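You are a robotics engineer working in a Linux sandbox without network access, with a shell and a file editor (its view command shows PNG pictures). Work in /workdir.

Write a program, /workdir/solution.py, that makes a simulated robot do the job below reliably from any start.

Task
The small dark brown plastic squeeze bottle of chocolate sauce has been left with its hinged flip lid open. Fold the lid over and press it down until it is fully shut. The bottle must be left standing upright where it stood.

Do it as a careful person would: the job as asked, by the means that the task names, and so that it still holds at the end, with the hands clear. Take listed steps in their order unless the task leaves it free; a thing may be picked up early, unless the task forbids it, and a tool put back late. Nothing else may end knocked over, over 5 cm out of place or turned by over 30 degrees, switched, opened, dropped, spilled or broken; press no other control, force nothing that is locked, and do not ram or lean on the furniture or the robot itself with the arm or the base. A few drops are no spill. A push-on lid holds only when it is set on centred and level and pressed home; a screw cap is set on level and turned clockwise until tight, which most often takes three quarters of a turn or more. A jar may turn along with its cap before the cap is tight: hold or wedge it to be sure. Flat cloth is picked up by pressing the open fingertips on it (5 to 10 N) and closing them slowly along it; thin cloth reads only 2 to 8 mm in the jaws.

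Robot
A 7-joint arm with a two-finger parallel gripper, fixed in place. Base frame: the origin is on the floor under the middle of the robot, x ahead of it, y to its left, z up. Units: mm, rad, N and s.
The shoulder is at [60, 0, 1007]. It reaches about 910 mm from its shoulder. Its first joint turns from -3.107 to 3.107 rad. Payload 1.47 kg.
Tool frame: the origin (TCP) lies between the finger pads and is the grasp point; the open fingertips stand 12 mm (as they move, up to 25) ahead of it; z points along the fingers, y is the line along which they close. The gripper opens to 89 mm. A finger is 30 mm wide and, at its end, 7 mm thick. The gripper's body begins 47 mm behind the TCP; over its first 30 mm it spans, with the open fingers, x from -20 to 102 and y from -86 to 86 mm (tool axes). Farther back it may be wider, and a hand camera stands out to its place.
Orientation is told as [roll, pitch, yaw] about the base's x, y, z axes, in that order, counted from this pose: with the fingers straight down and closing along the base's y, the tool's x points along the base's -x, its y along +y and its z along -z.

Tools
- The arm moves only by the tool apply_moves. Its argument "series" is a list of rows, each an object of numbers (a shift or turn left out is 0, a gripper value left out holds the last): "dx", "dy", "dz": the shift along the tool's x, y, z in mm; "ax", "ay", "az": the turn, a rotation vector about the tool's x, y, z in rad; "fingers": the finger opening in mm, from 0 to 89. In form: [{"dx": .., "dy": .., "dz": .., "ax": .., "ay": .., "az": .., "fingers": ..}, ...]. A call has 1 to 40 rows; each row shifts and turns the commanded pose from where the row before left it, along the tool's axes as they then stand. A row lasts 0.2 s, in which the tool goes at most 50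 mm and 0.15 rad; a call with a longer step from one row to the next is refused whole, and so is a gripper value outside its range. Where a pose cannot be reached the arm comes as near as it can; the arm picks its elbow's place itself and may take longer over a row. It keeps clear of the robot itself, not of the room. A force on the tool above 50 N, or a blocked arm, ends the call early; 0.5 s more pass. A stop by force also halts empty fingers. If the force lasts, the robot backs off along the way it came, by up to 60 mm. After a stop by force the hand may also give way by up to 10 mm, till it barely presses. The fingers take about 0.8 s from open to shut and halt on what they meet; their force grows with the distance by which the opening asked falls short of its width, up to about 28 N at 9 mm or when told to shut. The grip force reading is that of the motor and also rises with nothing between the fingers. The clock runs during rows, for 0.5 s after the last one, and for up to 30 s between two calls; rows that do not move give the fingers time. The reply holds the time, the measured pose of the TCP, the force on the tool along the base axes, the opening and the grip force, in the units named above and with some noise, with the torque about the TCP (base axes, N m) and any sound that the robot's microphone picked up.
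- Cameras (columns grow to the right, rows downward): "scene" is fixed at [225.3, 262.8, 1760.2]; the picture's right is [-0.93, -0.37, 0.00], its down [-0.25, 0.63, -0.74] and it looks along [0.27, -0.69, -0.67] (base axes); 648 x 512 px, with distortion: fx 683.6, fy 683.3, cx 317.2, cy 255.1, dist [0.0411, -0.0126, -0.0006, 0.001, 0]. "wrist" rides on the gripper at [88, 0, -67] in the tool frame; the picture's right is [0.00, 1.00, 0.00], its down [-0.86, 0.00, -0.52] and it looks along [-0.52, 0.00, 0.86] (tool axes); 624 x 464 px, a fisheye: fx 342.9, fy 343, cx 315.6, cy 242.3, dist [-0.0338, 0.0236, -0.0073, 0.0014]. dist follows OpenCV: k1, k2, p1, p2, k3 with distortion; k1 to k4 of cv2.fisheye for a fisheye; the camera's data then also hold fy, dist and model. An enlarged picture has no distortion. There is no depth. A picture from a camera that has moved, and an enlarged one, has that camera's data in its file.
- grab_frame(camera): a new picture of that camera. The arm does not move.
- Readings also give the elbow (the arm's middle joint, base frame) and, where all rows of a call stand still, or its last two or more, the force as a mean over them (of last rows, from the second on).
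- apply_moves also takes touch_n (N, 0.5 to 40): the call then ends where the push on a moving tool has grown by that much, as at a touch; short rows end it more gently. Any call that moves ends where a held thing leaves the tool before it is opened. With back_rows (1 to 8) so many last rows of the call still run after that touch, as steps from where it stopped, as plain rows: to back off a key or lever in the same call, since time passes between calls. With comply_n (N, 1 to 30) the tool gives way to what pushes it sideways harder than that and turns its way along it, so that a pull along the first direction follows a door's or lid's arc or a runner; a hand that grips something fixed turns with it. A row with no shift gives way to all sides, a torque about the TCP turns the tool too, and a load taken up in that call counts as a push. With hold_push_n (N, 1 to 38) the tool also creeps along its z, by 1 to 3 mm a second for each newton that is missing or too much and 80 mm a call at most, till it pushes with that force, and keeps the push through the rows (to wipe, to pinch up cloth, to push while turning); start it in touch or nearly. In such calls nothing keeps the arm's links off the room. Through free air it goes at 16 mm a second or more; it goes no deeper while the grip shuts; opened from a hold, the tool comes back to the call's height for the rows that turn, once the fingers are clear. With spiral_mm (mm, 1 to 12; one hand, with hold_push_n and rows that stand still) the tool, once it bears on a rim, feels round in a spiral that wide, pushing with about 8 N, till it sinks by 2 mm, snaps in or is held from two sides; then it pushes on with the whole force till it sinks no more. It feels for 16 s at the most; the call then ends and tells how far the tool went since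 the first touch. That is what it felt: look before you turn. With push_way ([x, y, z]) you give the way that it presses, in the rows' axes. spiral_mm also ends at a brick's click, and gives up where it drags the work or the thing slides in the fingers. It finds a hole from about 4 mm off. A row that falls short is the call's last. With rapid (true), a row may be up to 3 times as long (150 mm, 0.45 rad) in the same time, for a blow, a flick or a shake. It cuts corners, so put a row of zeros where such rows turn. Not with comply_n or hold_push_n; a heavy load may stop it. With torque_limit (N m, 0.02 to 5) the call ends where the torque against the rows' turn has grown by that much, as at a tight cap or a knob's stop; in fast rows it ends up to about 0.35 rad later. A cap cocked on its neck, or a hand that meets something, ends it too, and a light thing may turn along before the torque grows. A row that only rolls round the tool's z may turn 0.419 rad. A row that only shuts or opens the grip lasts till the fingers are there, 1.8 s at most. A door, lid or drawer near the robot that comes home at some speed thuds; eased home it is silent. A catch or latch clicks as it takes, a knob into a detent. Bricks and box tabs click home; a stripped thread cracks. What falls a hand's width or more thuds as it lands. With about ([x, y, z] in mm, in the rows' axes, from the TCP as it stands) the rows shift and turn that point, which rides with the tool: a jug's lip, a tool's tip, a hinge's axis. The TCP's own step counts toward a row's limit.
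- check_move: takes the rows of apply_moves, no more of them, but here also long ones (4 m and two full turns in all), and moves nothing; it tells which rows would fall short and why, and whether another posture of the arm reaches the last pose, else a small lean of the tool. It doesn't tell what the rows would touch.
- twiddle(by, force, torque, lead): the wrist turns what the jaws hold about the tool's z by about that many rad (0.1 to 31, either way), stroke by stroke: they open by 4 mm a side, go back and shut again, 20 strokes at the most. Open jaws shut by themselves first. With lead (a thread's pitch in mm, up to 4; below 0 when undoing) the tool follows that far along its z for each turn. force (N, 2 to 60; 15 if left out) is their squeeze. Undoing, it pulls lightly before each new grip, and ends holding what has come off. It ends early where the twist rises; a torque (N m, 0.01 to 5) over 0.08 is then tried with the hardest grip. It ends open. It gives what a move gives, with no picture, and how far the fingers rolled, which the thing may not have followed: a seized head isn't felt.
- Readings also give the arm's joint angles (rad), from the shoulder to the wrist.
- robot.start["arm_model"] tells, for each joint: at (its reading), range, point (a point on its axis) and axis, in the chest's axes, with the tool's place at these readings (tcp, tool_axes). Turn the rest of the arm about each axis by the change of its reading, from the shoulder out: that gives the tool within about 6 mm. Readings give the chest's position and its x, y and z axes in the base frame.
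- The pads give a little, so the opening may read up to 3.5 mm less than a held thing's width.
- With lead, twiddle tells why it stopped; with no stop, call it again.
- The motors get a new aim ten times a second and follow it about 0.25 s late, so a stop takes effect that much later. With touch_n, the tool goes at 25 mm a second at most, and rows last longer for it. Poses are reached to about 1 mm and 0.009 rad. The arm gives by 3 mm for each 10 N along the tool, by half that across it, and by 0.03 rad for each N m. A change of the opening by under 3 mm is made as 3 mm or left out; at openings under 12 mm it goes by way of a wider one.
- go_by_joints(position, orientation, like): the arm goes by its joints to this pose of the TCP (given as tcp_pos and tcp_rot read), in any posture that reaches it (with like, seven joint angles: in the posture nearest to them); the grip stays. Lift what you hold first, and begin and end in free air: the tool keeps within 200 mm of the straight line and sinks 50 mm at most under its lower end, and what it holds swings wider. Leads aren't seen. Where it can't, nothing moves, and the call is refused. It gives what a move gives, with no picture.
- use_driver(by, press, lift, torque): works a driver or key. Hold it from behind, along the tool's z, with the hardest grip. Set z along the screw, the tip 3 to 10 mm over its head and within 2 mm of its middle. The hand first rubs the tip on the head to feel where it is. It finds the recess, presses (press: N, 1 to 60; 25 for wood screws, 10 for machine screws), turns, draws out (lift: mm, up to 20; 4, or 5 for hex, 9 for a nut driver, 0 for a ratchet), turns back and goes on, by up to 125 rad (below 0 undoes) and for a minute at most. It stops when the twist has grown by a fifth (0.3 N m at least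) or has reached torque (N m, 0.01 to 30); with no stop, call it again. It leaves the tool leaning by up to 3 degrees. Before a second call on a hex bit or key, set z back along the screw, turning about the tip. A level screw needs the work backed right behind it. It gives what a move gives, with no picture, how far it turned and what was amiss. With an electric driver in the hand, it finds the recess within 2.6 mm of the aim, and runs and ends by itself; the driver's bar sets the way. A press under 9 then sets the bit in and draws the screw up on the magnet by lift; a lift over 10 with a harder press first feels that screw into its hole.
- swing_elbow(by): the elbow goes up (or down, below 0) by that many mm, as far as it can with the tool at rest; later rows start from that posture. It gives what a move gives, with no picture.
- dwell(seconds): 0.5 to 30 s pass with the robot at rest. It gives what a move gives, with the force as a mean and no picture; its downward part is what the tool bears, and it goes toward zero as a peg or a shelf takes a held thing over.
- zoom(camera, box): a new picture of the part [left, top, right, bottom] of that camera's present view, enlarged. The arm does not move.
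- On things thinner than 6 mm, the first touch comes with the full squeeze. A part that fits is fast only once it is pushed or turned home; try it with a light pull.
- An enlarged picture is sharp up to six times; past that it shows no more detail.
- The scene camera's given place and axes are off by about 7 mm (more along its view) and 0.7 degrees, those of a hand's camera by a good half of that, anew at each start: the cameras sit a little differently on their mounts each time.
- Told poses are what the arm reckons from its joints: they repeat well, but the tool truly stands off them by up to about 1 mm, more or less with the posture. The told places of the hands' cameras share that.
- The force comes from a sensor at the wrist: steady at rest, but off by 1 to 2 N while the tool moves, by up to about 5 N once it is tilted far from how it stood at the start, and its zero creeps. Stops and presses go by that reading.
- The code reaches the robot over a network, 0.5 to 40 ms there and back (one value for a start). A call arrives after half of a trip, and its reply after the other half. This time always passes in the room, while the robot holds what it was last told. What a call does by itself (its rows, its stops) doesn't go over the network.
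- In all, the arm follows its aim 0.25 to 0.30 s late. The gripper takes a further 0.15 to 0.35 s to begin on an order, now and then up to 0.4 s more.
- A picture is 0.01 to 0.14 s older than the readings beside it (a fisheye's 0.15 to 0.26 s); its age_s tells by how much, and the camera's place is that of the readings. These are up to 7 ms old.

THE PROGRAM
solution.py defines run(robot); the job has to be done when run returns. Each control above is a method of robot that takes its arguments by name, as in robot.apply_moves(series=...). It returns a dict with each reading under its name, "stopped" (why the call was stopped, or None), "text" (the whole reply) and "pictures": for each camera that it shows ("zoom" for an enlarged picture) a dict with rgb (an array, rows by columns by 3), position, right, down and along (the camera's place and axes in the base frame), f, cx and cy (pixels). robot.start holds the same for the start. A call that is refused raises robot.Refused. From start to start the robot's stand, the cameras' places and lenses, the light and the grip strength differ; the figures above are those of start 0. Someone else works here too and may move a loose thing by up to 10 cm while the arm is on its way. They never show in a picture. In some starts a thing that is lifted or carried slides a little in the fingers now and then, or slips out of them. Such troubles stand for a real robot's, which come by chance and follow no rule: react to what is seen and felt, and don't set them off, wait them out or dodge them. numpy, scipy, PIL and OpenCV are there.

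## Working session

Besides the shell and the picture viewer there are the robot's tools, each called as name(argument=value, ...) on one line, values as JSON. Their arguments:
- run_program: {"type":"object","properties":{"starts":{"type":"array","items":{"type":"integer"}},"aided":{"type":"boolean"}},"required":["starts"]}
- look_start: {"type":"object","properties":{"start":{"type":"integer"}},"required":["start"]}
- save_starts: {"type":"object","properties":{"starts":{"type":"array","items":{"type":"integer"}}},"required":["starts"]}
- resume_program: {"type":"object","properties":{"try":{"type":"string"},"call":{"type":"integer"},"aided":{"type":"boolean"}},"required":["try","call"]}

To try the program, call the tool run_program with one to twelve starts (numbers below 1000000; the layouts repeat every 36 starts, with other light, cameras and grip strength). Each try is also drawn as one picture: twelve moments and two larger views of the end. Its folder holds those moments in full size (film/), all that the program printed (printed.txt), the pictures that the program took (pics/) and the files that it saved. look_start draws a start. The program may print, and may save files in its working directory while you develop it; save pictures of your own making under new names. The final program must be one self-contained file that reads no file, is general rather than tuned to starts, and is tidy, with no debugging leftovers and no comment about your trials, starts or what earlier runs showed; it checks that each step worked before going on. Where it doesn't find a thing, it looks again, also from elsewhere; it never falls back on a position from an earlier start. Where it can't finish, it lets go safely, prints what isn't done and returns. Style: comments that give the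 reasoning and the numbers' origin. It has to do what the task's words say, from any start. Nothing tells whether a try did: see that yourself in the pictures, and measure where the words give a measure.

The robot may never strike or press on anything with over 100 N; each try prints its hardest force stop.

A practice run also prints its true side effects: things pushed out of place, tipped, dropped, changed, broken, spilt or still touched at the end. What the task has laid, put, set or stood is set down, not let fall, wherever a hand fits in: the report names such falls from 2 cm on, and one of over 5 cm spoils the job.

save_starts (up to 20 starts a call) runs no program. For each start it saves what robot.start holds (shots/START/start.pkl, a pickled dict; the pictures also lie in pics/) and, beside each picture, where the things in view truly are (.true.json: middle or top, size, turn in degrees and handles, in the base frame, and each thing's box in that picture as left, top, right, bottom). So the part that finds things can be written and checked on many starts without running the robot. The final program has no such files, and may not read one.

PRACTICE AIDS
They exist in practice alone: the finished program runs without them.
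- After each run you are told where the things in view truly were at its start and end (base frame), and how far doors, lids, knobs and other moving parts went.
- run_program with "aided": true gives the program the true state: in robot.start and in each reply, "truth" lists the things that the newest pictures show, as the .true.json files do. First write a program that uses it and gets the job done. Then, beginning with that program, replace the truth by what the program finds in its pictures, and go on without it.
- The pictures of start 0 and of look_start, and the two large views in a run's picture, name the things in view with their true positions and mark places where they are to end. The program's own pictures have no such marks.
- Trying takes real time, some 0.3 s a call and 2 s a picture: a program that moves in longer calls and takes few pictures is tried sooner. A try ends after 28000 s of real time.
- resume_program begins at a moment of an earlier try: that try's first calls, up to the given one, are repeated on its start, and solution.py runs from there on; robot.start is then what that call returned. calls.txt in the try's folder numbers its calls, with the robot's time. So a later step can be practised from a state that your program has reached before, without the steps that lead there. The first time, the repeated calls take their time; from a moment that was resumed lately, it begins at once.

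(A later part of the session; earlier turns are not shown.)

```bash
cd /workdir && wc -l src/final.py && cat src/final.py
```

```text
644 src/final.py
"""Folds the flip lid of the chocolate sauce bottle over and presses it shut.

The wrist camera finds the bottle by fitting the outline of a shape model to
its pictures. One pad of the open hand lays the lid over, the shut fingertips
press it down till its catch clicks, and a look along the hinge checks that it
lies level. The bottle is never gripped, and is measured anew before each touch.

Lengths are in mm, angles in rad and forces in N; places are in the base frame.
"""

import itertools
from typing import Callable, NamedTuple

import cv2
import numpy as np
from numpy.lib.stride_tricks import sliding_window_view
from scipy.ndimage import map_coordinates, maximum_filter
from scipy.spatial.transform import Rotation

UP = np.array([0.0, 0.0, 1.0])

# From the robot's description.
SHOULDER_X = 60.0
REACH = 910.0
FULLY_OPEN = 89
TOOL_AT_ZERO = np.diag([-1.0, 1.0, -1.0])  # the tool's axes at roll, pitch and yaw zero


# --- The bottle's shape -------------------------------------------------------
# The sizes are measured from enlarged pictures of it. Its own frame lies in the
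# middle of the cap's top, with x along the hinge, y toward the hinge and z up.

CAP_RADIUS = 19.0
HINGE = np.array([0.0, 19.3, 1.8])
LID_TOP = 8.2


def ring(half_x, half_y, z, squareness=2.0):
    """Points round a level cross-section: an ellipse, or a squarer oval."""
    angles = np.linspace(0, 2 * np.pi, 48, endpoint=False)
    cos, sin = np.cos(angles), np.sin(angles)
    radius = (abs(cos) ** squareness + abs(sin) ** squareness) ** (-1 / squareness)
    return np.column_stack([half_x * cos * radius, half_y * sin * radius, np.full(len(angles), z)])


def box(xs, ys, zs):
    """The corners of a box."""
    return np.array(list(itertools.product(xs, ys, zs)), float)


# Convex parts, in the order in which they hide each other from above: thumb tab,
# lid, cap, neck and body. The first two swing about the hinge and are given shut.
TAB, LID, CAP = range(3)
PARTS = [
    box((-6.9, 6.9), (-17, -22.4), (2.1, 4.2)),
    np.vstack([ring(CAP_RADIUS, CAP_RADIUS, 0), ring(18.3, 18.3, LID_TOP)]),
    np.vstack([ring(CAP_RADIUS, CAP_RADIUS, 0), ring(CAP_RADIUS, CAP_RADIUS, -13.5)]),
    np.vstack([ring(19.5, 18, -18), ring(26, 18.7, -37, 2.2)]),
    np.vstack([ring(26, 18.7, -37, 2.2), ring(34.5, 22, -56, 2.6),
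               ring(35.5, 21, -161, 2.6), ring(32.5, 18, -166, 2.6)]),
]


class Bottle(NamedTuple):
    """An upright bottle: the middle of its cap's top, the bearing to the hinge, the lid's angle."""
    x: float
    y: float
    z: float
    bearing: float
    opening: float

    @property
    def top(self):
        return np.array(self[:3])

    @property
    def axes(self):
        cos, sin = np.cos(self.bearing), np.sin(self.bearing)
        return np.array([[sin, cos, 0], [-cos, sin, 0], [0, 0, 1]])

    def place(self, points, on_lid=False):
        """Where points of the model are; those on the lid swing with it."""
        cos, sin = np.cos(self.opening), np.sin(self.opening)
        swung = (points - HINGE) @ np.array([[1, 0, 0], [0, cos, -sin], [0, sin, cos]]) + HINGE
        return np.where(np.expand_dims(on_lid, -1), swung, points) @ self.axes.T + self.top


# --- Fitting models to pictures -----------------------------------------------

class View:
    """A picture of the wrist camera, with the tool's pose and the finger opening.

    The mount is the camera's shift and turn from its told place, in the tool's axes.
    """

    def __init__(self, picture, tcp, axes, opening, mount):
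        self.picture, self.tcp, self.axes, self.opening, self.mount = picture, tcp, axes, opening, mount
        self.colour = cv2.GaussianBlur(picture["rgb"].astype(np.float32), (0, 0), 0.7)
        # Brown plastic and pale wood differ most in green; its logarithm ignores the exposure.
        self.light = np.log(cv2.GaussianBlur(self.colour[..., 1], (0, 0), 1.0) + 12)
        self.clear = self.clear_of_fingers()

    def camera(self, mount=None):
        """The camera's corrected place and axes."""
        mount = self.mount if mount is None else mount
        told = np.column_stack([self.picture[name] for name in ("right", "down", "along")])
        turn = Rotation.from_rotvec(self.axes @ mount[3:]).as_matrix()
        return self.picture["position"] + self.axes @ mount[:3], turn @ told

    def project(self, points, mount=None):
        """The (column, row) pixels of points, in a fisheye picture or an enlarged one."""
        position, axes = self.camera(mount)
        x, y, z = ((points - position) @ axes).T
        lens = self.picture
        if lens.get("model") == "fisheye":
            off_axis = np.hypot(x, y) + 1e-9
            angle = np.arctan2(off_axis, z)
            scale = angle * np.polyval([*lens["dist"][3::-1], 1], angle ** 2) / off_axis
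        else:
            scale = 1 / z
        return np.stack([lens["cx"] + lens["f"] * x * scale,
                         lens["cy"] + lens.get("fy", lens["f"]) * y * scale], -1)

    def point_at_height(self, pixel, z):
        """Where the ray of a fisheye pixel comes down to that height."""
        lens = self.picture
        matrix = np.array([[lens["f"], 0, lens["cx"]], [0, lens["fy"], lens["cy"]], [0, 0, 1]])
        flat = cv2.fisheye.undistortPoints(np.array([[pixel]], float), matrix, np.array(lens["dist"][:4]))
        position, axes = self.camera()
        ray = axes @ [*flat[0, 0], 1]
        return position + ray * (z - position[2]) / min(ray[2], -1e-3)

    def clear_of_fingers(self):
        """Mask of the pixels that neither fingertips, their thicker roots nor their links cover."""
        clear = np.ones(self.light.shape, np.uint8)
        for side in (-1, 1):
            for ys, zs in (((-1, 10), (-40, 14)), ((0, 15), (-40, -4)), ((0, 42), (-47, -25))):
                corners = box((-17, 17), side * (self.opening / 2 + np.array(ys)), zs) @ self.axes.T + self.tcp
                cv2.fillConvexPoly(clear, cv2.convexHull(self.project(corners).astype(np.int32)), 0)
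        clear[:3] = clear[-3:] = clear[:, :3] = clear[:, -3:] = 0
        return clear


def sample(image, pixels):
    """Interpolated values of a one-channel image at an array of (column, row) pixels."""
    return map_coordinates(image, [pixels[..., 1], pixels[..., 0]], order=1, mode="nearest")


class Edges(NamedTuple):
    """Points on a model's edges; the outer ones border on the background."""
    pixels_for: Callable  # from the model's values to the points' pixels
    normals: np.ndarray
    outer: np.ndarray
    in_sight: np.ndarray


def bottle_edges(view, bottle, spacing=3.0):
    """The edges that the bottle would show in the view, sampled every few pixels."""
    hulls, found = [], []
    for part, points in enumerate(PARTS):
        pixels = view.project(bottle.place(points, part <= LID))
        corners = cv2.convexHull(pixels.astype(np.float32), returnPoints=False)[:, 0]
        corners = np.append(corners, corners[0])
        sides = np.diff(pixels[corners], axis=0)
        lengths = np.hypot(*sides.T) + 1e-9
        normals = sides[:, ::-1] * [1, -1] / lengths[:, None]
        ends = np.append(0, np.cumsum(lengths))
        along = np.arange(0, ends[-1], max(spacing, ends[-1] / 200))
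        side = np.searchsorted(ends, along, "right") - 1
        share = ((along - ends[side]) / lengths[side])[:, None]
        hulls.append((normals, (normals * pixels[corners[:-1]]).sum(1)))
        found.append((points[corners[side]] * (1 - share) + points[corners[side + 1]] * share,
                      np.full(len(side), part), pixels[corners[side]] + sides[side] * share, normals[side]))
    points, part, pixels, normals = map(np.concatenate, zip(*found))
    # Where the edges of two parts coincide, only the earlier part's counts.
    covered = np.array([(pixels @ normal.T - offset).max(1) < np.where(part > other, 0.3, -0.3)
                        for other, (normal, offset) in enumerate(hulls)])
    outer = ~covered.any(0)
    shown = outer | (~covered[TAB] & ((part == LID) | ((part == CAP) & ~covered[LID])))
    return Edges(lambda values: view.project(Bottle(*values).place(points[shown], part[shown] <= LID)),
                 normals[shown], outer[shown], sample(view.clear, pixels[shown]) > 0)


def finger_edges(view, mount):
    """Edges of the open fingers: each pad's end and far side, and the fingertip's back."""
    pad, back = view.opening / 2 + 0.5, view.opening / 2 + 8
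    # Two ends and the way outward, in the tool's axes; a finger is 30 wide and its pad ends at 11.
    lines = np.array([([-11, pad, 11], [10, pad, 11], [0, 0, 1]),
                      ([-15, pad, -22], [-15, pad, 7], [-1, 0, 0]),
                      ([15, back, 9], [15, back, -3], [0, 1, 0])])
    first, last, outward = np.swapaxes(np.vstack([lines, lines * [1, -1, 1]]) @ view.axes.T, 0, 1)
    count = 14
    points = np.linspace(first, last, count).reshape(-1, 3) + view.tcp
    pixels = view.project(points, mount)
    along, outward = (view.project(points + 0.01 * np.tile(way, (count, 1)), mount) - pixels
                      for way in (last - first, outward))
    normals = along[:, ::-1] * [1, -1] / np.hypot(*along.T)[:, None]
    normals *= np.sign((outward * normals).sum(1))[:, None]
    every = np.ones(len(points), bool)
    return Edges(lambda values: view.project(points, values), normals, every, every)


def match_edges(view, edges, pixels, reach):
    """How far along each normal a colour edge lies (px), and how distinct it is (0 to 1)."""
    steps = np.arange(-reach - 1, reach + 1.1, 0.5)
    line = pixels[:, None] + edges.normals[:, None] * steps[:, None]
    colour = np.stack([sample(view.colour[..., channel], line) for channel in range(3)], -1)
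    rise = colour[:, 4:] - colour[:, :-4]
    steps = steps[2:-2]
    strength = np.linalg.norm(rise, axis=2)
    # Bottle and fingers are darker than what lies behind them.
    strength[edges.outer[:, None] & (rise[..., 1] < 0)] = 0
    contrast = strength / (colour[:, 2:-2].mean(2) + 20)
    best = np.argmax(contrast * np.exp(-0.5 * (steps / reach) ** 2), axis=1)
    peak = strength ** 4 * (abs(steps - steps[best, None]) <= 1.5) + 1e-9
    offsets = (peak * steps).sum(1) / peak.sum(1)
    # A change of 40 % within two pixels is well beyond that of wood grain, and counts in full.
    return offsets, np.clip(contrast[np.arange(len(best)), best] / 0.4, 0, 1) * edges.in_sight


def fit_edges(view, edges_of, guess, spread, reaches):
    """Adjusts a model's values, known to about `spread`, till its edges lie on the picture's.

    Each round seeks the edges within the next of `reaches` (px). Returns the values and,
    for each point of the outer edges, how well the picture bears it out (0 to 1).
    """
    values = np.array(guess, float)
    for reach in reaches:
        edges = edges_of(values)
        pixels = edges.pixels_for(values)
        offsets, trust = match_edges(view, edges, pixels, reach)
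        slopes = np.column_stack([((edges.pixels_for(values + nudge) - pixels) * edges.normals).sum(1) / 1e-3
                                  for nudge in np.diag(spread) * 1e-3])
        step = np.zeros(len(values))
        for _ in range(6):
            # Cauchy weights keep shadows, glare and grain from pulling the fit.
            weights = trust / (1 + ((offsets - slopes @ step) / max(0.6, reach / 4)) ** 2)
            step = np.linalg.solve(slopes.T * weights @ slopes + np.eye(len(values)),
                                   slopes.T @ (weights * offsets) + (guess - values) / spread)
        values += step * spread
    return values, (trust * (abs(offsets - slopes @ step) < 1.2))[edges.outer]


def fit_mount(view):
    """Finds how the camera sits on its mount from the open fingers, whose place is known.

    Its told place is off by some 4 mm and 0.4 degrees, too much for a lid of this size.
    Where the fingers don't show well, the view's mount is kept.
    """
    mount, support = fit_edges(view, lambda values: finger_edges(view, values), np.zeros(6),
                               spread=np.repeat([3.0, 0.006], 3), reaches=(24, 16, 8, 4, 2, 2))
    return mount if support.mean() > 0.9 else view.mount


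class Fit(NamedTuple):
    """Support is the matched share of the outline; evidence is its matched less its unmatched length.

    Fits are ranked by evidence, so one that explains the open lid too beats one of the cap alone.
    """
    evidence: float
    support: float
    bottle: Bottle


def fit_bottle(view, guess, reaches=(7, 5, 4, 3, 2, 2)):
    values, support = fit_edges(view, lambda values: bottle_edges(view, Bottle(*values)), np.array(guess),
                                spread=np.array([20, 20, 20, 0.3, 0.3]), reaches=reaches)
    return Fit((2 * support - 1).sum(), support.mean(), Bottle(*values))


# --- Finding the bottle in a picture ------------------------------------------

# Label, glare and shadow may cost up to a third of the outline; chance matches less than half.
MIN_SUPPORT = 0.55


class Matcher:
    """Slides outlines over a picture to where it gets brighter outward along most of them."""
    WAYS = 16
    SLACK = 48  # px: about the way from the lid's middle to the bottle's, seen from close by
    STRIDE = 3

    def __init__(self, view):
        self.view = view
        self.last_pixel = np.array(view.light.shape[::-1]) - 1
        grid = np.dstack(np.indices(view.light.shape)[::-1])
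        rises = []
        for angle in np.arange(self.WAYS) * 2 * np.pi / self.WAYS:
            across = 2.5 * np.array([np.cos(angle), np.sin(angle)])
            rise = sample(view.light, grid + across) - sample(view.light, grid - across)
            # Capped, so that a few harsh edges can't outweigh a whole outline.
            rises.append(np.pad(maximum_filter(np.clip(rise / 0.6, 0, 1) * view.clear, 5), self.SLACK))
        windows = sliding_window_view(np.array(rises), (2 * self.SLACK + 1,) * 2, (1, 2))
        self.shifted = windows[..., ::self.STRIDE, ::self.STRIDE]

    def slide(self, bottle, spot):
        """The best score of the bottle's outline about a pixel, and the bottle moved there."""
        edges = bottle_edges(self.view, bottle, spacing=5.0)
        pixels, normals = edges.pixels_for(bottle)[edges.outer], edges.normals[edges.outer]
        shift = spot - pixels.mean(0)
        columns, rows = np.clip(np.round(pixels + shift).astype(int), 0, self.last_pixel).T
        ways = np.round(np.arctan2(normals[:, 1], normals[:, 0]) * self.WAYS / (2 * np.pi)).astype(int)
        scores = self.shifted[ways, rows, columns].mean(0)
        shift += self.STRIDE * np.array(np.unravel_index(scores.argmax(), scores.shape))[::-1] - self.SLACK
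        top = self.view.point_at_height(self.view.project(bottle.top) + shift, bottle.z)
        return scores.max(), Bottle(*top, *bottle[3:])

    def best_fit(self, spot, heights, bearings, openings):
        """For each height and lid angle, fits the two likeliest bearings; returns the best fit."""
< truncated lines 312-323 >
....colour[..., 0], view.colour[..., 1]
    darkness = np.clip(cv2.GaussianBlur(view.light, (0, 0), 40) - view.light, 0, 0.8)
    patches = cv2.GaussianBlur(darkness * (red > 1.15 * green + 2) * view.clear, (0, 0), 9)
    rows, columns = np.nonzero((patches == maximum_filter(patches, 61)) & (patches > 0.15))
    return np.column_stack([columns, rows])[np.argsort(-patches[rows, columns])]


def in_reach(point):
    return np.hypot(point[0] - SHOULDER_X, point[1]) < REACH


def search(view, heights):
    """Fits that may be the bottle, from all over a picture, its cap near one of these heights."""
    matcher = Matcher(view)
    coarse = np.radians(range(0, 360, 30)), np.radians([10, 120])
    fine = np.radians(range(0, 360, 15)), np.radians(range(0, 151, 15))
    fits = []
    for spot in brown_spots(view)[:4]:
        reachable = [z for z in heights if in_reach(view.point_at_height(spot, z))]
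        if reachable:
            rough = matcher.best_fit(spot, reachable, *coarse)
            if rough.support > 0.4:
                fits += [rough, matcher.best_fit(spot, [rough.bottle.z], *fine)]
    return [fit for fit in fits if fit.support > MIN_SUPPORT and in_reach(fit.bottle)]


def is_brown(view, bottle):
    """Whether most of its upper part is brown, with red near 1.6 times green: not grey, not red."""
    inside = view.project(bottle.place(np.vstack([ring(12, 12, z) for z in (-5, -20, -35, -50)])))
    red, green = (sample(view.colour[..., channel], inside) + 4 for channel in (0, 1))
    return np.mean((red > 1.2 * green) & (red < 2.2 * green)) > 0.6


# --- The arm ------------------------------------------------------------------

# Well over what stands on a counter, and still within easy reach.
CLEAR_HEIGHT = 1300.0
STILL_ROW = {"dx": 0.0}


class Setback(Exception):
    """A step didn't go as planned."""


def leaning(heading, lean):
    """Tool axes with the fingers leaning from straight down toward a heading, the camera uppermost."""
    return Rotation.from_euler("yz", [-lean, heading]).as_matrix() @ np.diag([1.0, -1.0, -1.0])


class Hand:
    """The gripper and its camera, moved in the base frame."""

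    def __init__(self, robot):
        self.robot, self.reading = robot, robot.start
        self.mount = np.zeros(6)
        self.clicked = False
        picture = robot.start["pictures"]["wrist"]
        self.camera = self.axes.T @ (picture["position"] - self.tcp)
        self.gaze = self.axes.T @ picture["along"]

    @property
    def tcp(self):
        return np.array(self.reading["tcp_pos"], float)

    @property
    def axes(self):
        return Rotation.from_euler("xyz", self.reading["tcp_rot"]).as_matrix() @ TOOL_AT_ZERO

    @property
    def upward_force(self):
        return self.reading.get("mean force", self.reading["ft_force"])[2]

    def apply(self, rows, **options):
        self.reading = self.robot.apply_moves(series=rows, **options)
        self.clicked |= "click" in self.reading["text"]

    def follow(self, path, axes=None, step=40.0, **options):
        """Goes through the points at up to `step` mm a row; tells whether nothing stopped it."""
        place, now = self.tcp, self.axes
        axes = now if axes is None else axes
        rows = []
        for point in np.atleast_2d(path):
            turn = Rotation.from_matrix(now.T @ axes).as_rotvec()
            # A row may turn by 0.15 rad at most.
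            count = int(max(np.linalg.norm(point - place) / step, np.linalg.norm(turn) / 0.13)) + 1
            for _ in range(count):
                values = np.append(now.T @ (point - place), turn) / count
                rows.append(dict(zip(("dx", "dy", "dz", "ax", "ay", "az"), values.tolist())))
                now = now @ Rotation.from_rotvec(turn / count).as_matrix()
            place = point
        # Two still rows let arm and camera catch up, and give the force as a mean.
        rows += [STILL_ROW] * 2
        for first in range(0, len(rows), 40):
            self.apply(rows[first:first + 40], **options)
            if self.reading["stopped"]:
                return False
        return True

    def move(self, path, axes, **options):
        """Follows a path that should be free, and makes sure that the hand got to its end."""
        goal = np.atleast_2d(path)[-1]
        # Rows are relative, so a long way can end some millimetres off; a second go mends that.
        for way in (path, goal):
            if not self.follow(way, axes, **options):
                raise Setback("the hand met something on its way")
            twist = Rotation.from_matrix(self.axes.T @ axes).magnitude()
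            if np.linalg.norm(self.tcp - goal) < 3 and twist < 0.04:
                return
        raise Setback("the arm can't reach the bottle")

    def set_fingers(self, opening):
        if abs(self.reading["grip_width"] - opening) > 3:
            self.apply([{"fingers": opening}, STILL_ROW, STILL_ROW])
            if abs(self.reading["grip_width"] - opening) > 3:
                raise Setback("the fingers don't get to the opening asked")

    def rise(self):
        """Goes straight up, which frees the hand from anything that it may be touching."""
        if self.tcp[2] < CLEAR_HEIGHT - 100:
            self.follow([*self.tcp[:2], CLEAR_HEIGHT - 50], step=20.0)

    def go_to_lookout(self, heading):
        """Takes the camera, half the arm's reach out, to where it sees right across the counter."""
        self.rise()
        place = np.array([SHOULDER_X + 450 * np.cos(heading), 450 * np.sin(heading), CLEAR_HEIGHT])
        turn = Rotation.from_matrix(leaning(heading, np.radians(50)) @ TOOL_AT_ZERO).as_euler("xyz")
        # With the elbow up and the wrist unflipped, straight moves from here meet no joint's limit.
        self.reading = self.robot.go_by_joints(position=place.tolist(), orientation=turn.tolist(),
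                                               like=[float(heading), -0.4, 0, 1.8, 0, 0.8, 0])
        self.apply([STILL_ROW] * 2)

    def aim(self, target, axes, distance):
        """Puts the target in the middle of the camera's picture, that far away."""
        self.move(target - axes @ (self.camera + distance * self.gaze), axes)

    def view_of(self, picture):
        return View(picture, self.tcp, self.axes, self.reading["grip_width"], self.mount)

    def look(self):
        """A picture past the open fingers, which also tell how the camera sits."""
        self.set_fingers(FULLY_OPEN)
        view = self.view_of(self.robot.grab_frame(camera="wrist")["pictures"]["wrist"])
        self.mount = view.mount = fit_mount(view)
        return view

    def magnify(self, middle, half_size):
        """An enlarged picture of the square about a pixel."""
        corners = np.append(middle - half_size, middle + half_size).round().astype(int)
        return self.view_of(self.robot.zoom(camera="wrist", box=corners.tolist())["pictures"]["zoom"])


# --- The job ------------------------------------------------------------------

# With the fingers straight down the arm wouldn't reach far across the counter.
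WORK_LEAN = np.radians(40)
# The lowest corner of the leaning fingertips, in the tool's axes; shutting takes them forward.
OPEN_CORNER = np.array([-15.0, 0.0, 12.0])
SHUT_CORNER = np.array([-15.0, 0.0, 23.0])
# The lid turns freely down to its catch, 5.6 degrees short of shut. Folding stops 7 mm short
# of the catch; from twice that angle a push from above still turns the lid, not the bottle.
FOLDED = np.radians(20)
PRESSABLE = np.radians(40)
SHUT = np.radians(5.6 / 2)
# Twice the 2 N by which the force reading may be off while the tool moves.
TOUCH = 4.0
# Catches take up to about 35 N; a little above 40 N the arm counts as blocked.
MAX_PRESS = 37.0


def along_hinge(bottle, lean):
    """Tool axes with the fingers closing across the hinge and leaning away from the robot."""
    way = bottle.axes[:, 0] * np.copysign(1, bottle.axes[:, 0] @ bottle.top)
    return leaning(np.arctan2(way[1], way[0]), lean)


def sightings(hand):
    """Yields where the bottle seems to be, from one lookout after another."""
    for heading in np.radians([0, -30, 30, -15, 15, -45, 45]):
        try:
            hand.go_to_lookout(heading)
            view = hand.look()
            # The counter's height isn't given: try caps 22 to 56 cm under the camera, 12 % apart.
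            fits = search(view, view.picture["position"][2] - np.geomspace(220, 560, 9))
            fits = [fit for fit in fits if is_brown(view, fit.bottle)]
            if fits:
                # The hand goes down only to what a second look, head on, shows at that height too.
                glimpse = max(fits).bottle
                hand.go_to_lookout(np.arctan2(glimpse.y, glimpse.x - SHOULDER_X))
                fits = [fit for fit in search(hand.look(), [glimpse.z]) if abs(fit.bottle.z - glimpse.z) < 40]
        except hand.robot.Refused:
            continue
        if fits:
            yield max(fits).bottle


def locate(hand, last_seen):
    """Looks down on the bottle, wherever it stands now; None if it is nowhere to be seen upright."""
    for guess in itertools.chain([last_seen] if last_seen else [], sightings(hand)):
        # Both viewpoints keep the fingers 3 cm over an upright lid; the second one shifts any glare.
        for lean, distance in ((WORK_LEAN, 200), (np.radians(55), 240)):
            hand.aim(guess.top, along_hinge(guess, lean), distance)
            fits = search(hand.look(), [guess.z])
            if fits:
                return max(fits).bottle
    return None


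def confirm(hand, bottle):
    """Measures the bottle anew from close by, since someone may have moved it."""
    fit = fit_bottle(hand.look(), bottle, reaches=(14, 10, 7, 5, 3, 2, 2))
    shift = fit.bottle.top - bottle.top
    # The height comes from the outline's size alone, so it is less sure than the place.
    if fit.support < MIN_SUPPORT or np.hypot(*shift[:2]) > 7 or abs(shift[2]) > 14:
        raise Setback("the bottle isn't where it was seen")
    return fit.bottle


def push_point(bottle, opening):
    """Where the finger's corner is when its pad bears on the back of the lid at this angle.

    It keeps 11 mm from the lid's front edge, so as not to slip over it: below that edge
    while the lid leans outward, and on the lid's face once it leans over the cap.
    """
    lid = bottle._replace(opening=opening)
    if opening > np.pi / 2:
        return lid.place(np.array([0, -CAP_RADIUS, LID_TOP]), on_lid=True) - 11 * UP
    return lid.place(np.array([0, 11 - CAP_RADIUS, LID_TOP]), on_lid=True)


def fold(hand, bottle):
    """Straddles the cap with the open hand and lays the lid over with the flat of one pad.

    The light, tall bottle tips under less than a newton sideways, so the pad follows the
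    lid's own arc, slowly, and leaves the catch to a push from above.
    """
    axes = along_hinge(bottle, WORK_LEAN)
    outward = bottle.axes[:, 1]
    corner = axes @ OPEN_CORNER + outward * FULLY_OPEN / 2
    # The pad comes down 14 mm behind the lid, from 60 mm over the cap; an upright lid is 44 high.
    behind = 14 * outward - corner
    hover = push_point(bottle, bottle.opening) + behind
    hover[2] = bottle.z + 60 - corner[2]
    hand.move(hover, axes, step=25.0)
    bottle = confirm(hand, bottle)
    hand.move(push_point(bottle, bottle.opening) + behind, axes, step=5.0, touch_n=TOUCH)
    bottle = confirm(hand, bottle)
    arc = [push_point(bottle, opening) - corner for opening in np.linspace(bottle.opening, FOLDED, 10)]
    hand.move(arc, axes, step=3.0, touch_n=TOUCH)
    hand.move(hand.tcp + 40 * UP, axes, step=15.0)
    bottle = locate(hand, bottle)
    if bottle is None or bottle.opening > PRESSABLE:
        raise Setback("the lid didn't fold over")
    return bottle


def press(hand, bottle, lever):
    """Presses straight down on the lid, `lever` mm from the hinge, till its catch clicks."""
    axes = along_hinge(bottle, WORK_LEAN)
    spot, corner = np.array([0, HINGE[1] - lever, LID_TOP]), axes @ SHUT_CORNER
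    hand.move(bottle.place(spot) - corner + 35 * UP, axes, step=20.0)
    # Shut fingers would hide the cap, so the last look comes before they shut.
    bottle = confirm(hand, bottle)
    home = bottle.place(spot) - corner
    hand.set_fingers(0)
    # A pressable lid stands up to 23 mm higher than a shut one.
    hand.move(home + 25 * UP, axes, step=5.0)
    unloaded, hand.clicked = hand.upward_force, False
    # Fingertips that get lower than the lid is thick have missed it.
    lowest = home - (LID_TOP + 1) * UP
    hand.follow(lowest - UP, step=2.5, touch_n=TOUCH)
    # The arm gives by about 1 mm a newton, so in such steps the catch gets no more than it needs.
    push, depth = hand.upward_force - unloaded, 0
    while not hand.clicked and push < MAX_PRESS and hand.tcp[2] > lowest[2] and depth < 60:
        unblocked = hand.follow(hand.tcp - 3 * UP, step=1.6)
        push, depth = max(push, hand.upward_force - unloaded), depth + 3
        if not unblocked:
            break
    if hand.clicked and push < 10:
        # A weak catch leaves too little spring in the arm to be sure of following the lid home.
        hand.follow(hand.tcp - 3 * UP, step=1.6)
    hand.follow(hand.tcp + (depth + 35) * UP, step=8.0)
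    if not hand.clicked and push < MAX_PRESS / 2:
        raise Setback("the fingers missed the lid")
    return bottle


def check_shut(hand, bottle):
    """Looks along the hinge, where a lid that only rests on its catch shows as tilted."""
    hand.set_fingers(FULLY_OPEN)
    hand.aim(bottle.top, along_hinge(bottle, np.radians(70)), 200)
    view = hand.look()
    fits = search(view, [bottle.z])
    if not fits:
        raise Setback("the bottle isn't seen standing upright")
    bottle = max(fits).bottle
    close_up = hand.magnify(view.project(bottle.top), 80)
    if abs(fit_bottle(close_up, bottle, reaches=(12, 8, 6, 4, 3, 3)).bottle.opening) > SHUT:
        raise Setback("the lid is not fully shut")


def run(robot):
    hand = Hand(robot)
    bottle = None
    # Nearer the lid's front the catch takes less force, but the bottle stands less firmly.
    levers = itertools.cycle((26, 31))
    # After a setback the hand rises, looks again and goes on from how things then stand.
    for _ in range(6):
        try:
            bottle = locate(hand, bottle)
            if bottle is None:
                problem = "no upright bottle of chocolate sauce is to be seen"
                break
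            if bottle.opening > PRESSABLE:
                bottle = fold(hand, bottle)
            bottle = press(hand, bottle, next(levers))
            check_shut(hand, bottle)
            print("Done: the lid is shut and the bottle stands upright.")
            return
        except (Setback, robot.Refused) as setback:
            problem = setback
            print(f"Setback: {problem}.")
        finally:
            hand.rise()
    print(f"Not done, the lid may still be open: {problem}.")
```

```bash
cd /workdir && sed -n 305,345p src/final.py
```

```text
        top = self.view.point_at_height(self.view.project(bottle.top) + shift, bottle.z)
        return scores.max(), Bottle(*top, *bottle[3:])

    def best_fit(self, spot, heights, bearings, openings):
        """For each height and lid angle, fits the two likeliest bearings; returns the best fit."""
        fits = []
        for z, opening in itertools.product(heights, openings):
            top = self.view.point_at_height(spot, z)
            guesses = sorted(self.slide(Bottle(*top, bearing, opening), spot) for bearing in bearings)
            # A long slide changes the perspective, hence the second one.
            fits += [fit_bottle(self.view, self.slide(guess, spot)[1]) for _, guess in guesses[-2:]]
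        return max(fits)


def brown_spots(view):
    """Pixels amid dark, reddish patches of about the bottle's size, the most distinct first."""
    red, green = view.colour[..., 0], view.colour[..., 1]
    darkness = np.clip(cv2.GaussianBlur(view.light, (0, 0), 40) - view.light, 0, 0.8)
    patches = cv2.GaussianBlur(darkness * (red > 1.15 * green + 2) * view.clear, (0, 0), 9)
    rows, columns = np.nonzero((patches == maximum_filter(patches, 61)) & (patches > 0.15))
    return np.column_stack([columns, rows])[np.argsort(-patches[rows, columns])]


def in_reach(point):
    return np.hypot(point[0] - SHOULDER_X, point[1]) < REACH


def search(view, heights):
    """Fits that may be the bottle, from all over a picture, its cap near one of these heights."""
    matcher = Matcher(view)
    coarse = np.radians(range(0, 360, 30)), np.radians([10, 120])
    fine = np.radians(range(0, 360, 15)), np.radians(range(0, 151, 15))
    fits = []
    for spot in brown_spots(view)[:4]:
        reachable = [z for z in heights if in_reach(view.point_at_height(spot, z))]
        if reachable:
            rough = matcher.best_fit(spot, reachable, *coarse)
            if rough.support > 0.4:
                fits += [rough, matcher.best_fit(spot, [rough.bottle.z], *fine)]
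    return [fit for fit in fits if fit.support > MIN_SUPPORT and in_reach(fit.bottle)]
```

```bash
cd /workdir && python - <<'E'
p='src/final.py'
s=open(p).read()
s=s.replace("# Label, glare and shadow may cost up to a third of the outline; chance matches less than half.","# Label, glare and shadow may cost up to a third of the outline; chance seldom matches over half.")
s=s.replace("# Catches take up to about 35 N; a little above 40 N the arm counts as blocked.","# Catches take up to about 35 N, and the arm counts as blocked at little more than that.")
open(p,'w').write(s)
E
cp src/final.py solution.py && python -c "import ast;ast.parse(open('solution.py').read())" && grep -n "seldom\|little more" solution.py
```

```text
273:# Label, glare and shadow may cost up to a third of the outline; chance seldom matches over half.
486:# Catches take up to about 35 N, and the arm counts as blocked at little more than that.
```

run_program(starts=[100,101,102,103,104,105,106,107,108,109,110,111])

```text
start 100: the program ran to its end; ended at 65 s after 31 calls; force stops 0; side effects: none; picture: runs/018_start100/film.png
truly, at the start (base frame, mm): chocolate sauce bottle flip lid middle [620.0, -219.0, 1083.0], turned to 120.0 degrees (shut 0.0, open 150.0)
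truly, at the end (base frame, mm): chocolate sauce bottle flip lid middle [620.0, -251.0, 1071.0], turned to -0.0 degrees (shut 0.0, open 150.0); chocolate sauce bottle middle [620.0, -250.0, 983.0], turned 0.0 degrees; sponge middle [750.0, -450.0, 916.0]
truly, parts that move: chocolate sauce bottle flip lid turns from 0 (shut) to 150 (open) degrees: 120 at the start, 0 to 120 on the way, -0 at the end
Done: the lid is shut and the bottle stands upright.

start 101: the program ran to its end; ended at 66 s after 31 calls; force stops 0; side effects: none; picture: runs/018_start101/film.png
truly, at the start (base frame, mm): chocolate sauce bottle flip lid middle [620.0, -169.0, 1083.0], turned to 120.0 degrees (shut 0.0, open 150.0)
truly, at the end (base frame, mm): chocolate sauce bottle flip lid middle [620.0, -201.0, 1071.0], turned to -0.0 degrees (shut 0.0, open 150.0); chocolate sauce bottle middle [620.0, -200.0, 983.0], turned 0.0 degrees; sponge middle [750.0, -400.0, 916.0]
truly, parts that move: chocolate sauce bottle flip lid turns from 0 (shut) to 150 (open) degrees: 120 at the start, -0 to 120 on the way, -0 at the end
Done: the lid is shut and the bottle stands upright.

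start 102: the program ran to its end; ended at 63 s after 31 calls; force stops 0; side effects: none; picture: runs/018_start102/film.png
truly, at the start (base frame, mm): chocolate sauce bottle flip lid middle [620.0, -218.0, 1083.0], turned to 120.0 degrees (shut 0.0, open 150.0)
truly, at the end (base frame, mm): chocolate sauce bottle flip lid middle [620.0, -250.0, 1071.0], turned to -0.0 degrees (shut 0.0, open 150.0); chocolate sauce bottle middle [620.0, -250.0, 983.0], turned 0.0 degrees; sponge middle [750.0, -450.0, 916.0]
truly, parts that move: chocolate sauce bottle flip lid turns from 0 (shut) to 150 (open) degrees: 120 at the start, 0 to 120 on the way, -0 at the end
Done: the lid is shut and the bottle stands upright.

start 103: the program ran to its end; ended at 71 s after 35 calls; force stops 0; side effects: none; picture: runs/018_start103/film.png
truly, at the start (base frame, mm): chocolate sauce bottle flip lid middle [620.0, -169.0, 1083.0], turned to 120.0 degrees (shut 0.0, open 150.0); chocolate sauce bottle middle [620.0, -200.0, 983.0], turned 0.0 degrees
truly, at the end (base frame, mm): chocolate sauce bottle flip lid middle [620.0, -201.0, 1071.0], turned to -0.0 degrees (shut 0.0, open 150.0); chocolate sauce bottle middle [620.0, -200.0, 983.0], turned 0.0 degrees; sponge middle [750.0, -400.0, 916.0]
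truly, parts that move: chocolate sauce bottle flip lid turns from 0 (shut) to 150 (open) degrees: 120 at the start, -0 to 120 on the way, -0 at the end
Done: the lid is shut and the bottle stands upright.

start 104: the program ran to its end; ended at 71 s after 32 calls; force stops 0; side effects: none; picture: runs/018_start104/film.png
truly, at the start (base frame, mm): chocolate sauce bottle flip lid middle [620.0, -169.0, 1083.0], turned to 120.0 degrees (shut 0.0, open 150.0)
truly, at the end (base frame, mm): chocolate sauce bottle flip lid middle [620.0, -201.0, 1071.0], turned to -0.0 degrees (shut 0.0, open 150.0); chocolate sauce bottle middle [620.0, -200.0, 983.0], turned 0.0 degrees; sponge middle [750.0, -400.0, 916.0]
truly, parts that move: chocolate sauce bottle flip lid turns from 0 (shut) to 150 (open) degrees: 120 at the start, -0 to 120 on the way, -0 at the end
Done: the lid is shut and the bottle stands upright.

start 105: the program ran to its end; ended at 65 s after 33 calls; force stops 0; side effects: none; picture: runs/018_start105/film.png
truly, at the start (base frame, mm): chocolate sauce bottle flip lid middle [620.0, -169.0, 1083.0], turned to 120.0 degrees (shut 0.0, open 150.0)
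truly, at the end (base frame, mm): chocolate sauce bottle flip lid middle [620.0, -200.0, 1071.0], turned to -0.0 degrees (shut 0.0, open 150.0); chocolate sauce bottle middle [620.0, -200.0, 983.0], turned 0.0 degrees; sponge middle [750.0, -400.0, 916.0]
truly, parts that move: chocolate sauce bottle flip lid turns from 0 (shut) to 150 (open) degrees: 120 at the start, -0 to 120 on the way, -0 at the end
Done: the lid is shut and the bottle stands upright.

start 106: the program ran to its end; ended at 70 s after 32 calls; force stops 0; side effects: none; picture: runs/018_start106/film.png
truly, at the start (base frame, mm): chocolate sauce bottle flip lid middle [620.0, -169.0, 1083.0], turned to 120.0 degrees (shut 0.0, open 150.0)
truly, at the end (base frame, mm): chocolate sauce bottle flip lid middle [620.0, -201.0, 1071.0], turned to -0.0 degrees (shut 0.0, open 150.0); chocolate sauce bottle middle [620.0, -200.0, 983.0], turned 0.0 degrees; sponge middle [750.0, -400.0, 916.0]
truly, parts that move: chocolate sauce bottle flip lid turns from 0 (shut) to 150 (open) degrees: 120 at the start, -0 to 120 on the way, -0 at the end
Done: the lid is shut and the bottle stands upright.

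start 107: the program ran to its end; ended at 65 s after 30 calls; force stops 0; side effects: none; picture: runs/018_start107/film.png
truly, at the start (base frame, mm): chocolate sauce bottle flip lid middle [620.0, -168.0, 1083.0], turned to 120.0 degrees (shut 0.0, open 150.0)
truly, at the end (base frame, mm): chocolate sauce bottle flip lid middle [620.0, -200.0, 1071.0], turned to 0.0 degrees (shut 0.0, open 150.0); chocolate sauce bottle middle [620.0, -200.0, 983.0], turned 0.0 degrees; sponge middle [750.0, -400.0, 916.0]
truly, parts that move: chocolate sauce bottle flip lid turns from 0 (shut) to 150 (open) degrees: 120 at the start, 0 to 120 on the way, 0 at the end
Done: the lid is shut and the bottle stands upright.

start 108: the program ran to its end; ended at 69 s after 35 calls; force stops 0; side effects: none; picture: runs/018_start108/film.png
truly, at the start (base frame, mm): chocolate sauce bottle flip lid middle [670.0, -169.0, 1083.0], turned to 120.0 degrees (shut 0.0, open 150.0)
truly, at the end (base frame, mm): chocolate sauce bottle flip lid middle [670.0, -201.0, 1071.0], turned to -0.0 degrees (shut 0.0, open 150.0); chocolate sauce bottle middle [670.0, -200.0, 983.0], turned 0.0 degrees; sponge middle [800.0, -400.0, 916.0]
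truly, parts that move: chocolate sauce bottle flip lid turns from 0 (shut) to 150 (open) degrees: 120 at the start, -0 to 120 on the way, -0 at the end
Done: the lid is shut and the bottle stands upright.

start 109: the program ran to its end; ended at 67 s after 34 calls; force stops 0; side effects: none; picture: runs/018_start109/film.png
truly, at the start (base frame, mm): chocolate sauce bottle flip lid middle [670.0, -218.0, 1083.0], turned to 120.0 degrees (shut 0.0, open 150.0)
truly, at the end (base frame, mm): chocolate sauce bottle flip lid middle [670.0, -250.0, 1071.0], turned to -0.0 degrees (shut 0.0, open 150.0); chocolate sauce bottle middle [670.0, -250.0, 983.0], turned 0.0 degrees; sponge middle [800.0, -450.0, 916.0]
truly, parts that move: chocolate sauce bottle flip lid turns from 0 (shut) to 150 (open) degrees: 120 at the start, -0 to 120 on the way, -0 at the end
Done: the lid is shut and the bottle stands upright.

start 110: the program ran to its end; ended at 72 s after 34 calls; force stops 0; side effects: none; picture: runs/018_start110/film.png
truly, at the start (base frame, mm): chocolate sauce bottle flip lid middle [620.0, -119.0, 1083.0], turned to 120.0 degrees (shut 0.0, open 150.0)
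truly, at the end (base frame, mm): chocolate sauce bottle flip lid middle [620.0, -151.0, 1071.0], turned to -0.0 degrees (shut 0.0, open 150.0); chocolate sauce bottle middle [620.0, -150.0, 983.0], turned 0.0 degrees; sponge middle [750.0, -350.0, 916.0]
truly, parts that move: chocolate sauce bottle flip lid turns from 0 (shut) to 150 (open) degrees: 120 at the start, -0 to 120 on the way, -0 at the end
Done: the lid is shut and the bottle stands upright.

start 111: the program ran to its end; ended at 70 s after 33 calls; force stops 0; side effects: none; picture: runs/018_start111/film.png
truly, at the start (base frame, mm): chocolate sauce bottle flip lid middle [620.0, -219.0, 1083.0], turned to 120.0 degrees (shut 0.0, open 150.0)
truly, at the end (base frame, mm): chocolate sauce bottle flip lid middle [620.0, -251.0, 1071.0], turned to -0.0 degrees (shut 0.0, open 150.0); chocolate sauce bottle middle [620.0, -250.0, 983.0], turned 0.0 degrees; sponge middle [750.0, -450.0, 916.0]
truly, parts that move: chocolate sauce bottle flip lid turns from 0 (shut) to 150 (open) degrees: 120 at the start, -0 to 120 on the way, -0 at the end
Done: the lid is shut and the bottle stands upright.
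```

View /workdir/runs/018_start109/film.png

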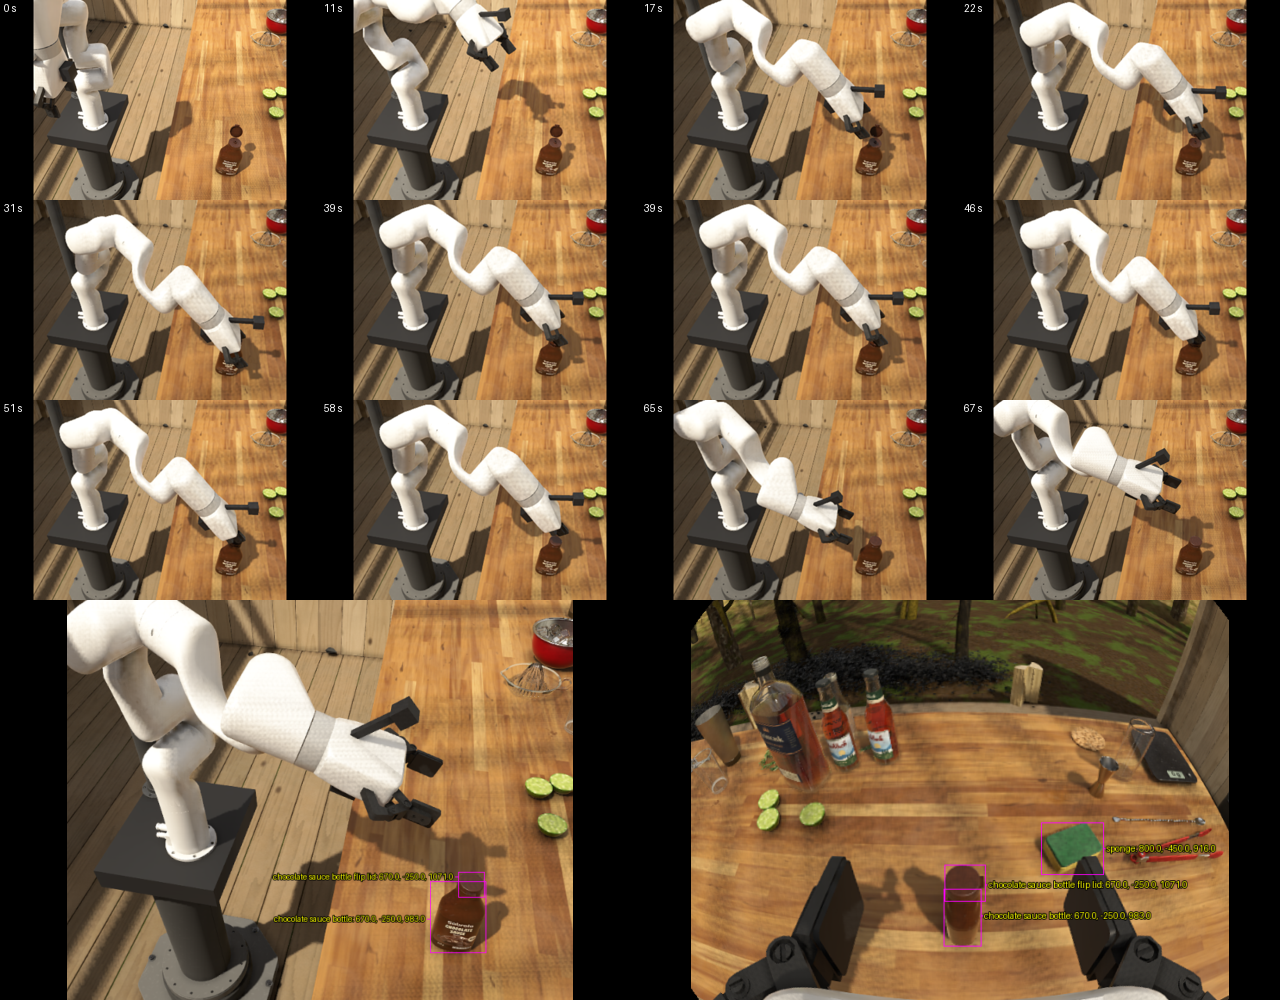

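```bash
cd /workdir && cmp src/final.py solution.py && echo same && grep -n "truth\|open(\|pickle\|imwrite" solution.py; ls runs | tail -14; cat runs/018_start109/calls.txt | cut -c1-140
```

```text
same
017_start39
017_start40
018_start100
018_start101
018_start102
018_start103
018_start104
018_start105
018_start106
018_start107
018_start108
018_start109
018_start110
018_start111
1 3.0 s go_by_joints
2 3.9 s apply_moves
3 3.9 s grab_frame
4 10.5 s go_by_joints
5 12.3 s apply_moves
6 12.3 s grab_frame
7 16.8 s apply_moves
8 16.8 s grab_frame
9 22.3 s apply_moves
10 22.3 s grab_frame
11 24.9 s apply_moves
12 24.9 s grab_frame
13 31.2 s apply_moves
14 32.7 s apply_moves
15 34.1 s apply_moves
16 34.1 s grab_frame
17 39.1 s apply_moves
18 39.1 s grab_frame
19 41.5 s apply_moves
20 43.1 s apply_moves
21 45.9 s apply_moves
22 47.3 s apply_moves
23 48.6 s apply_moves
24 50.0 s apply_moves
25 51.3 s apply_moves
26 52.7 s apply_moves
27 54.0 s apply_moves
28 55.4 s apply_moves
29 57.9 s apply_moves
30 60.3 s apply_moves
31 62.2 s apply_moves
32 62.2 s grab_frame
33 65.0 s zoom
34 67.4 s apply_moves
```

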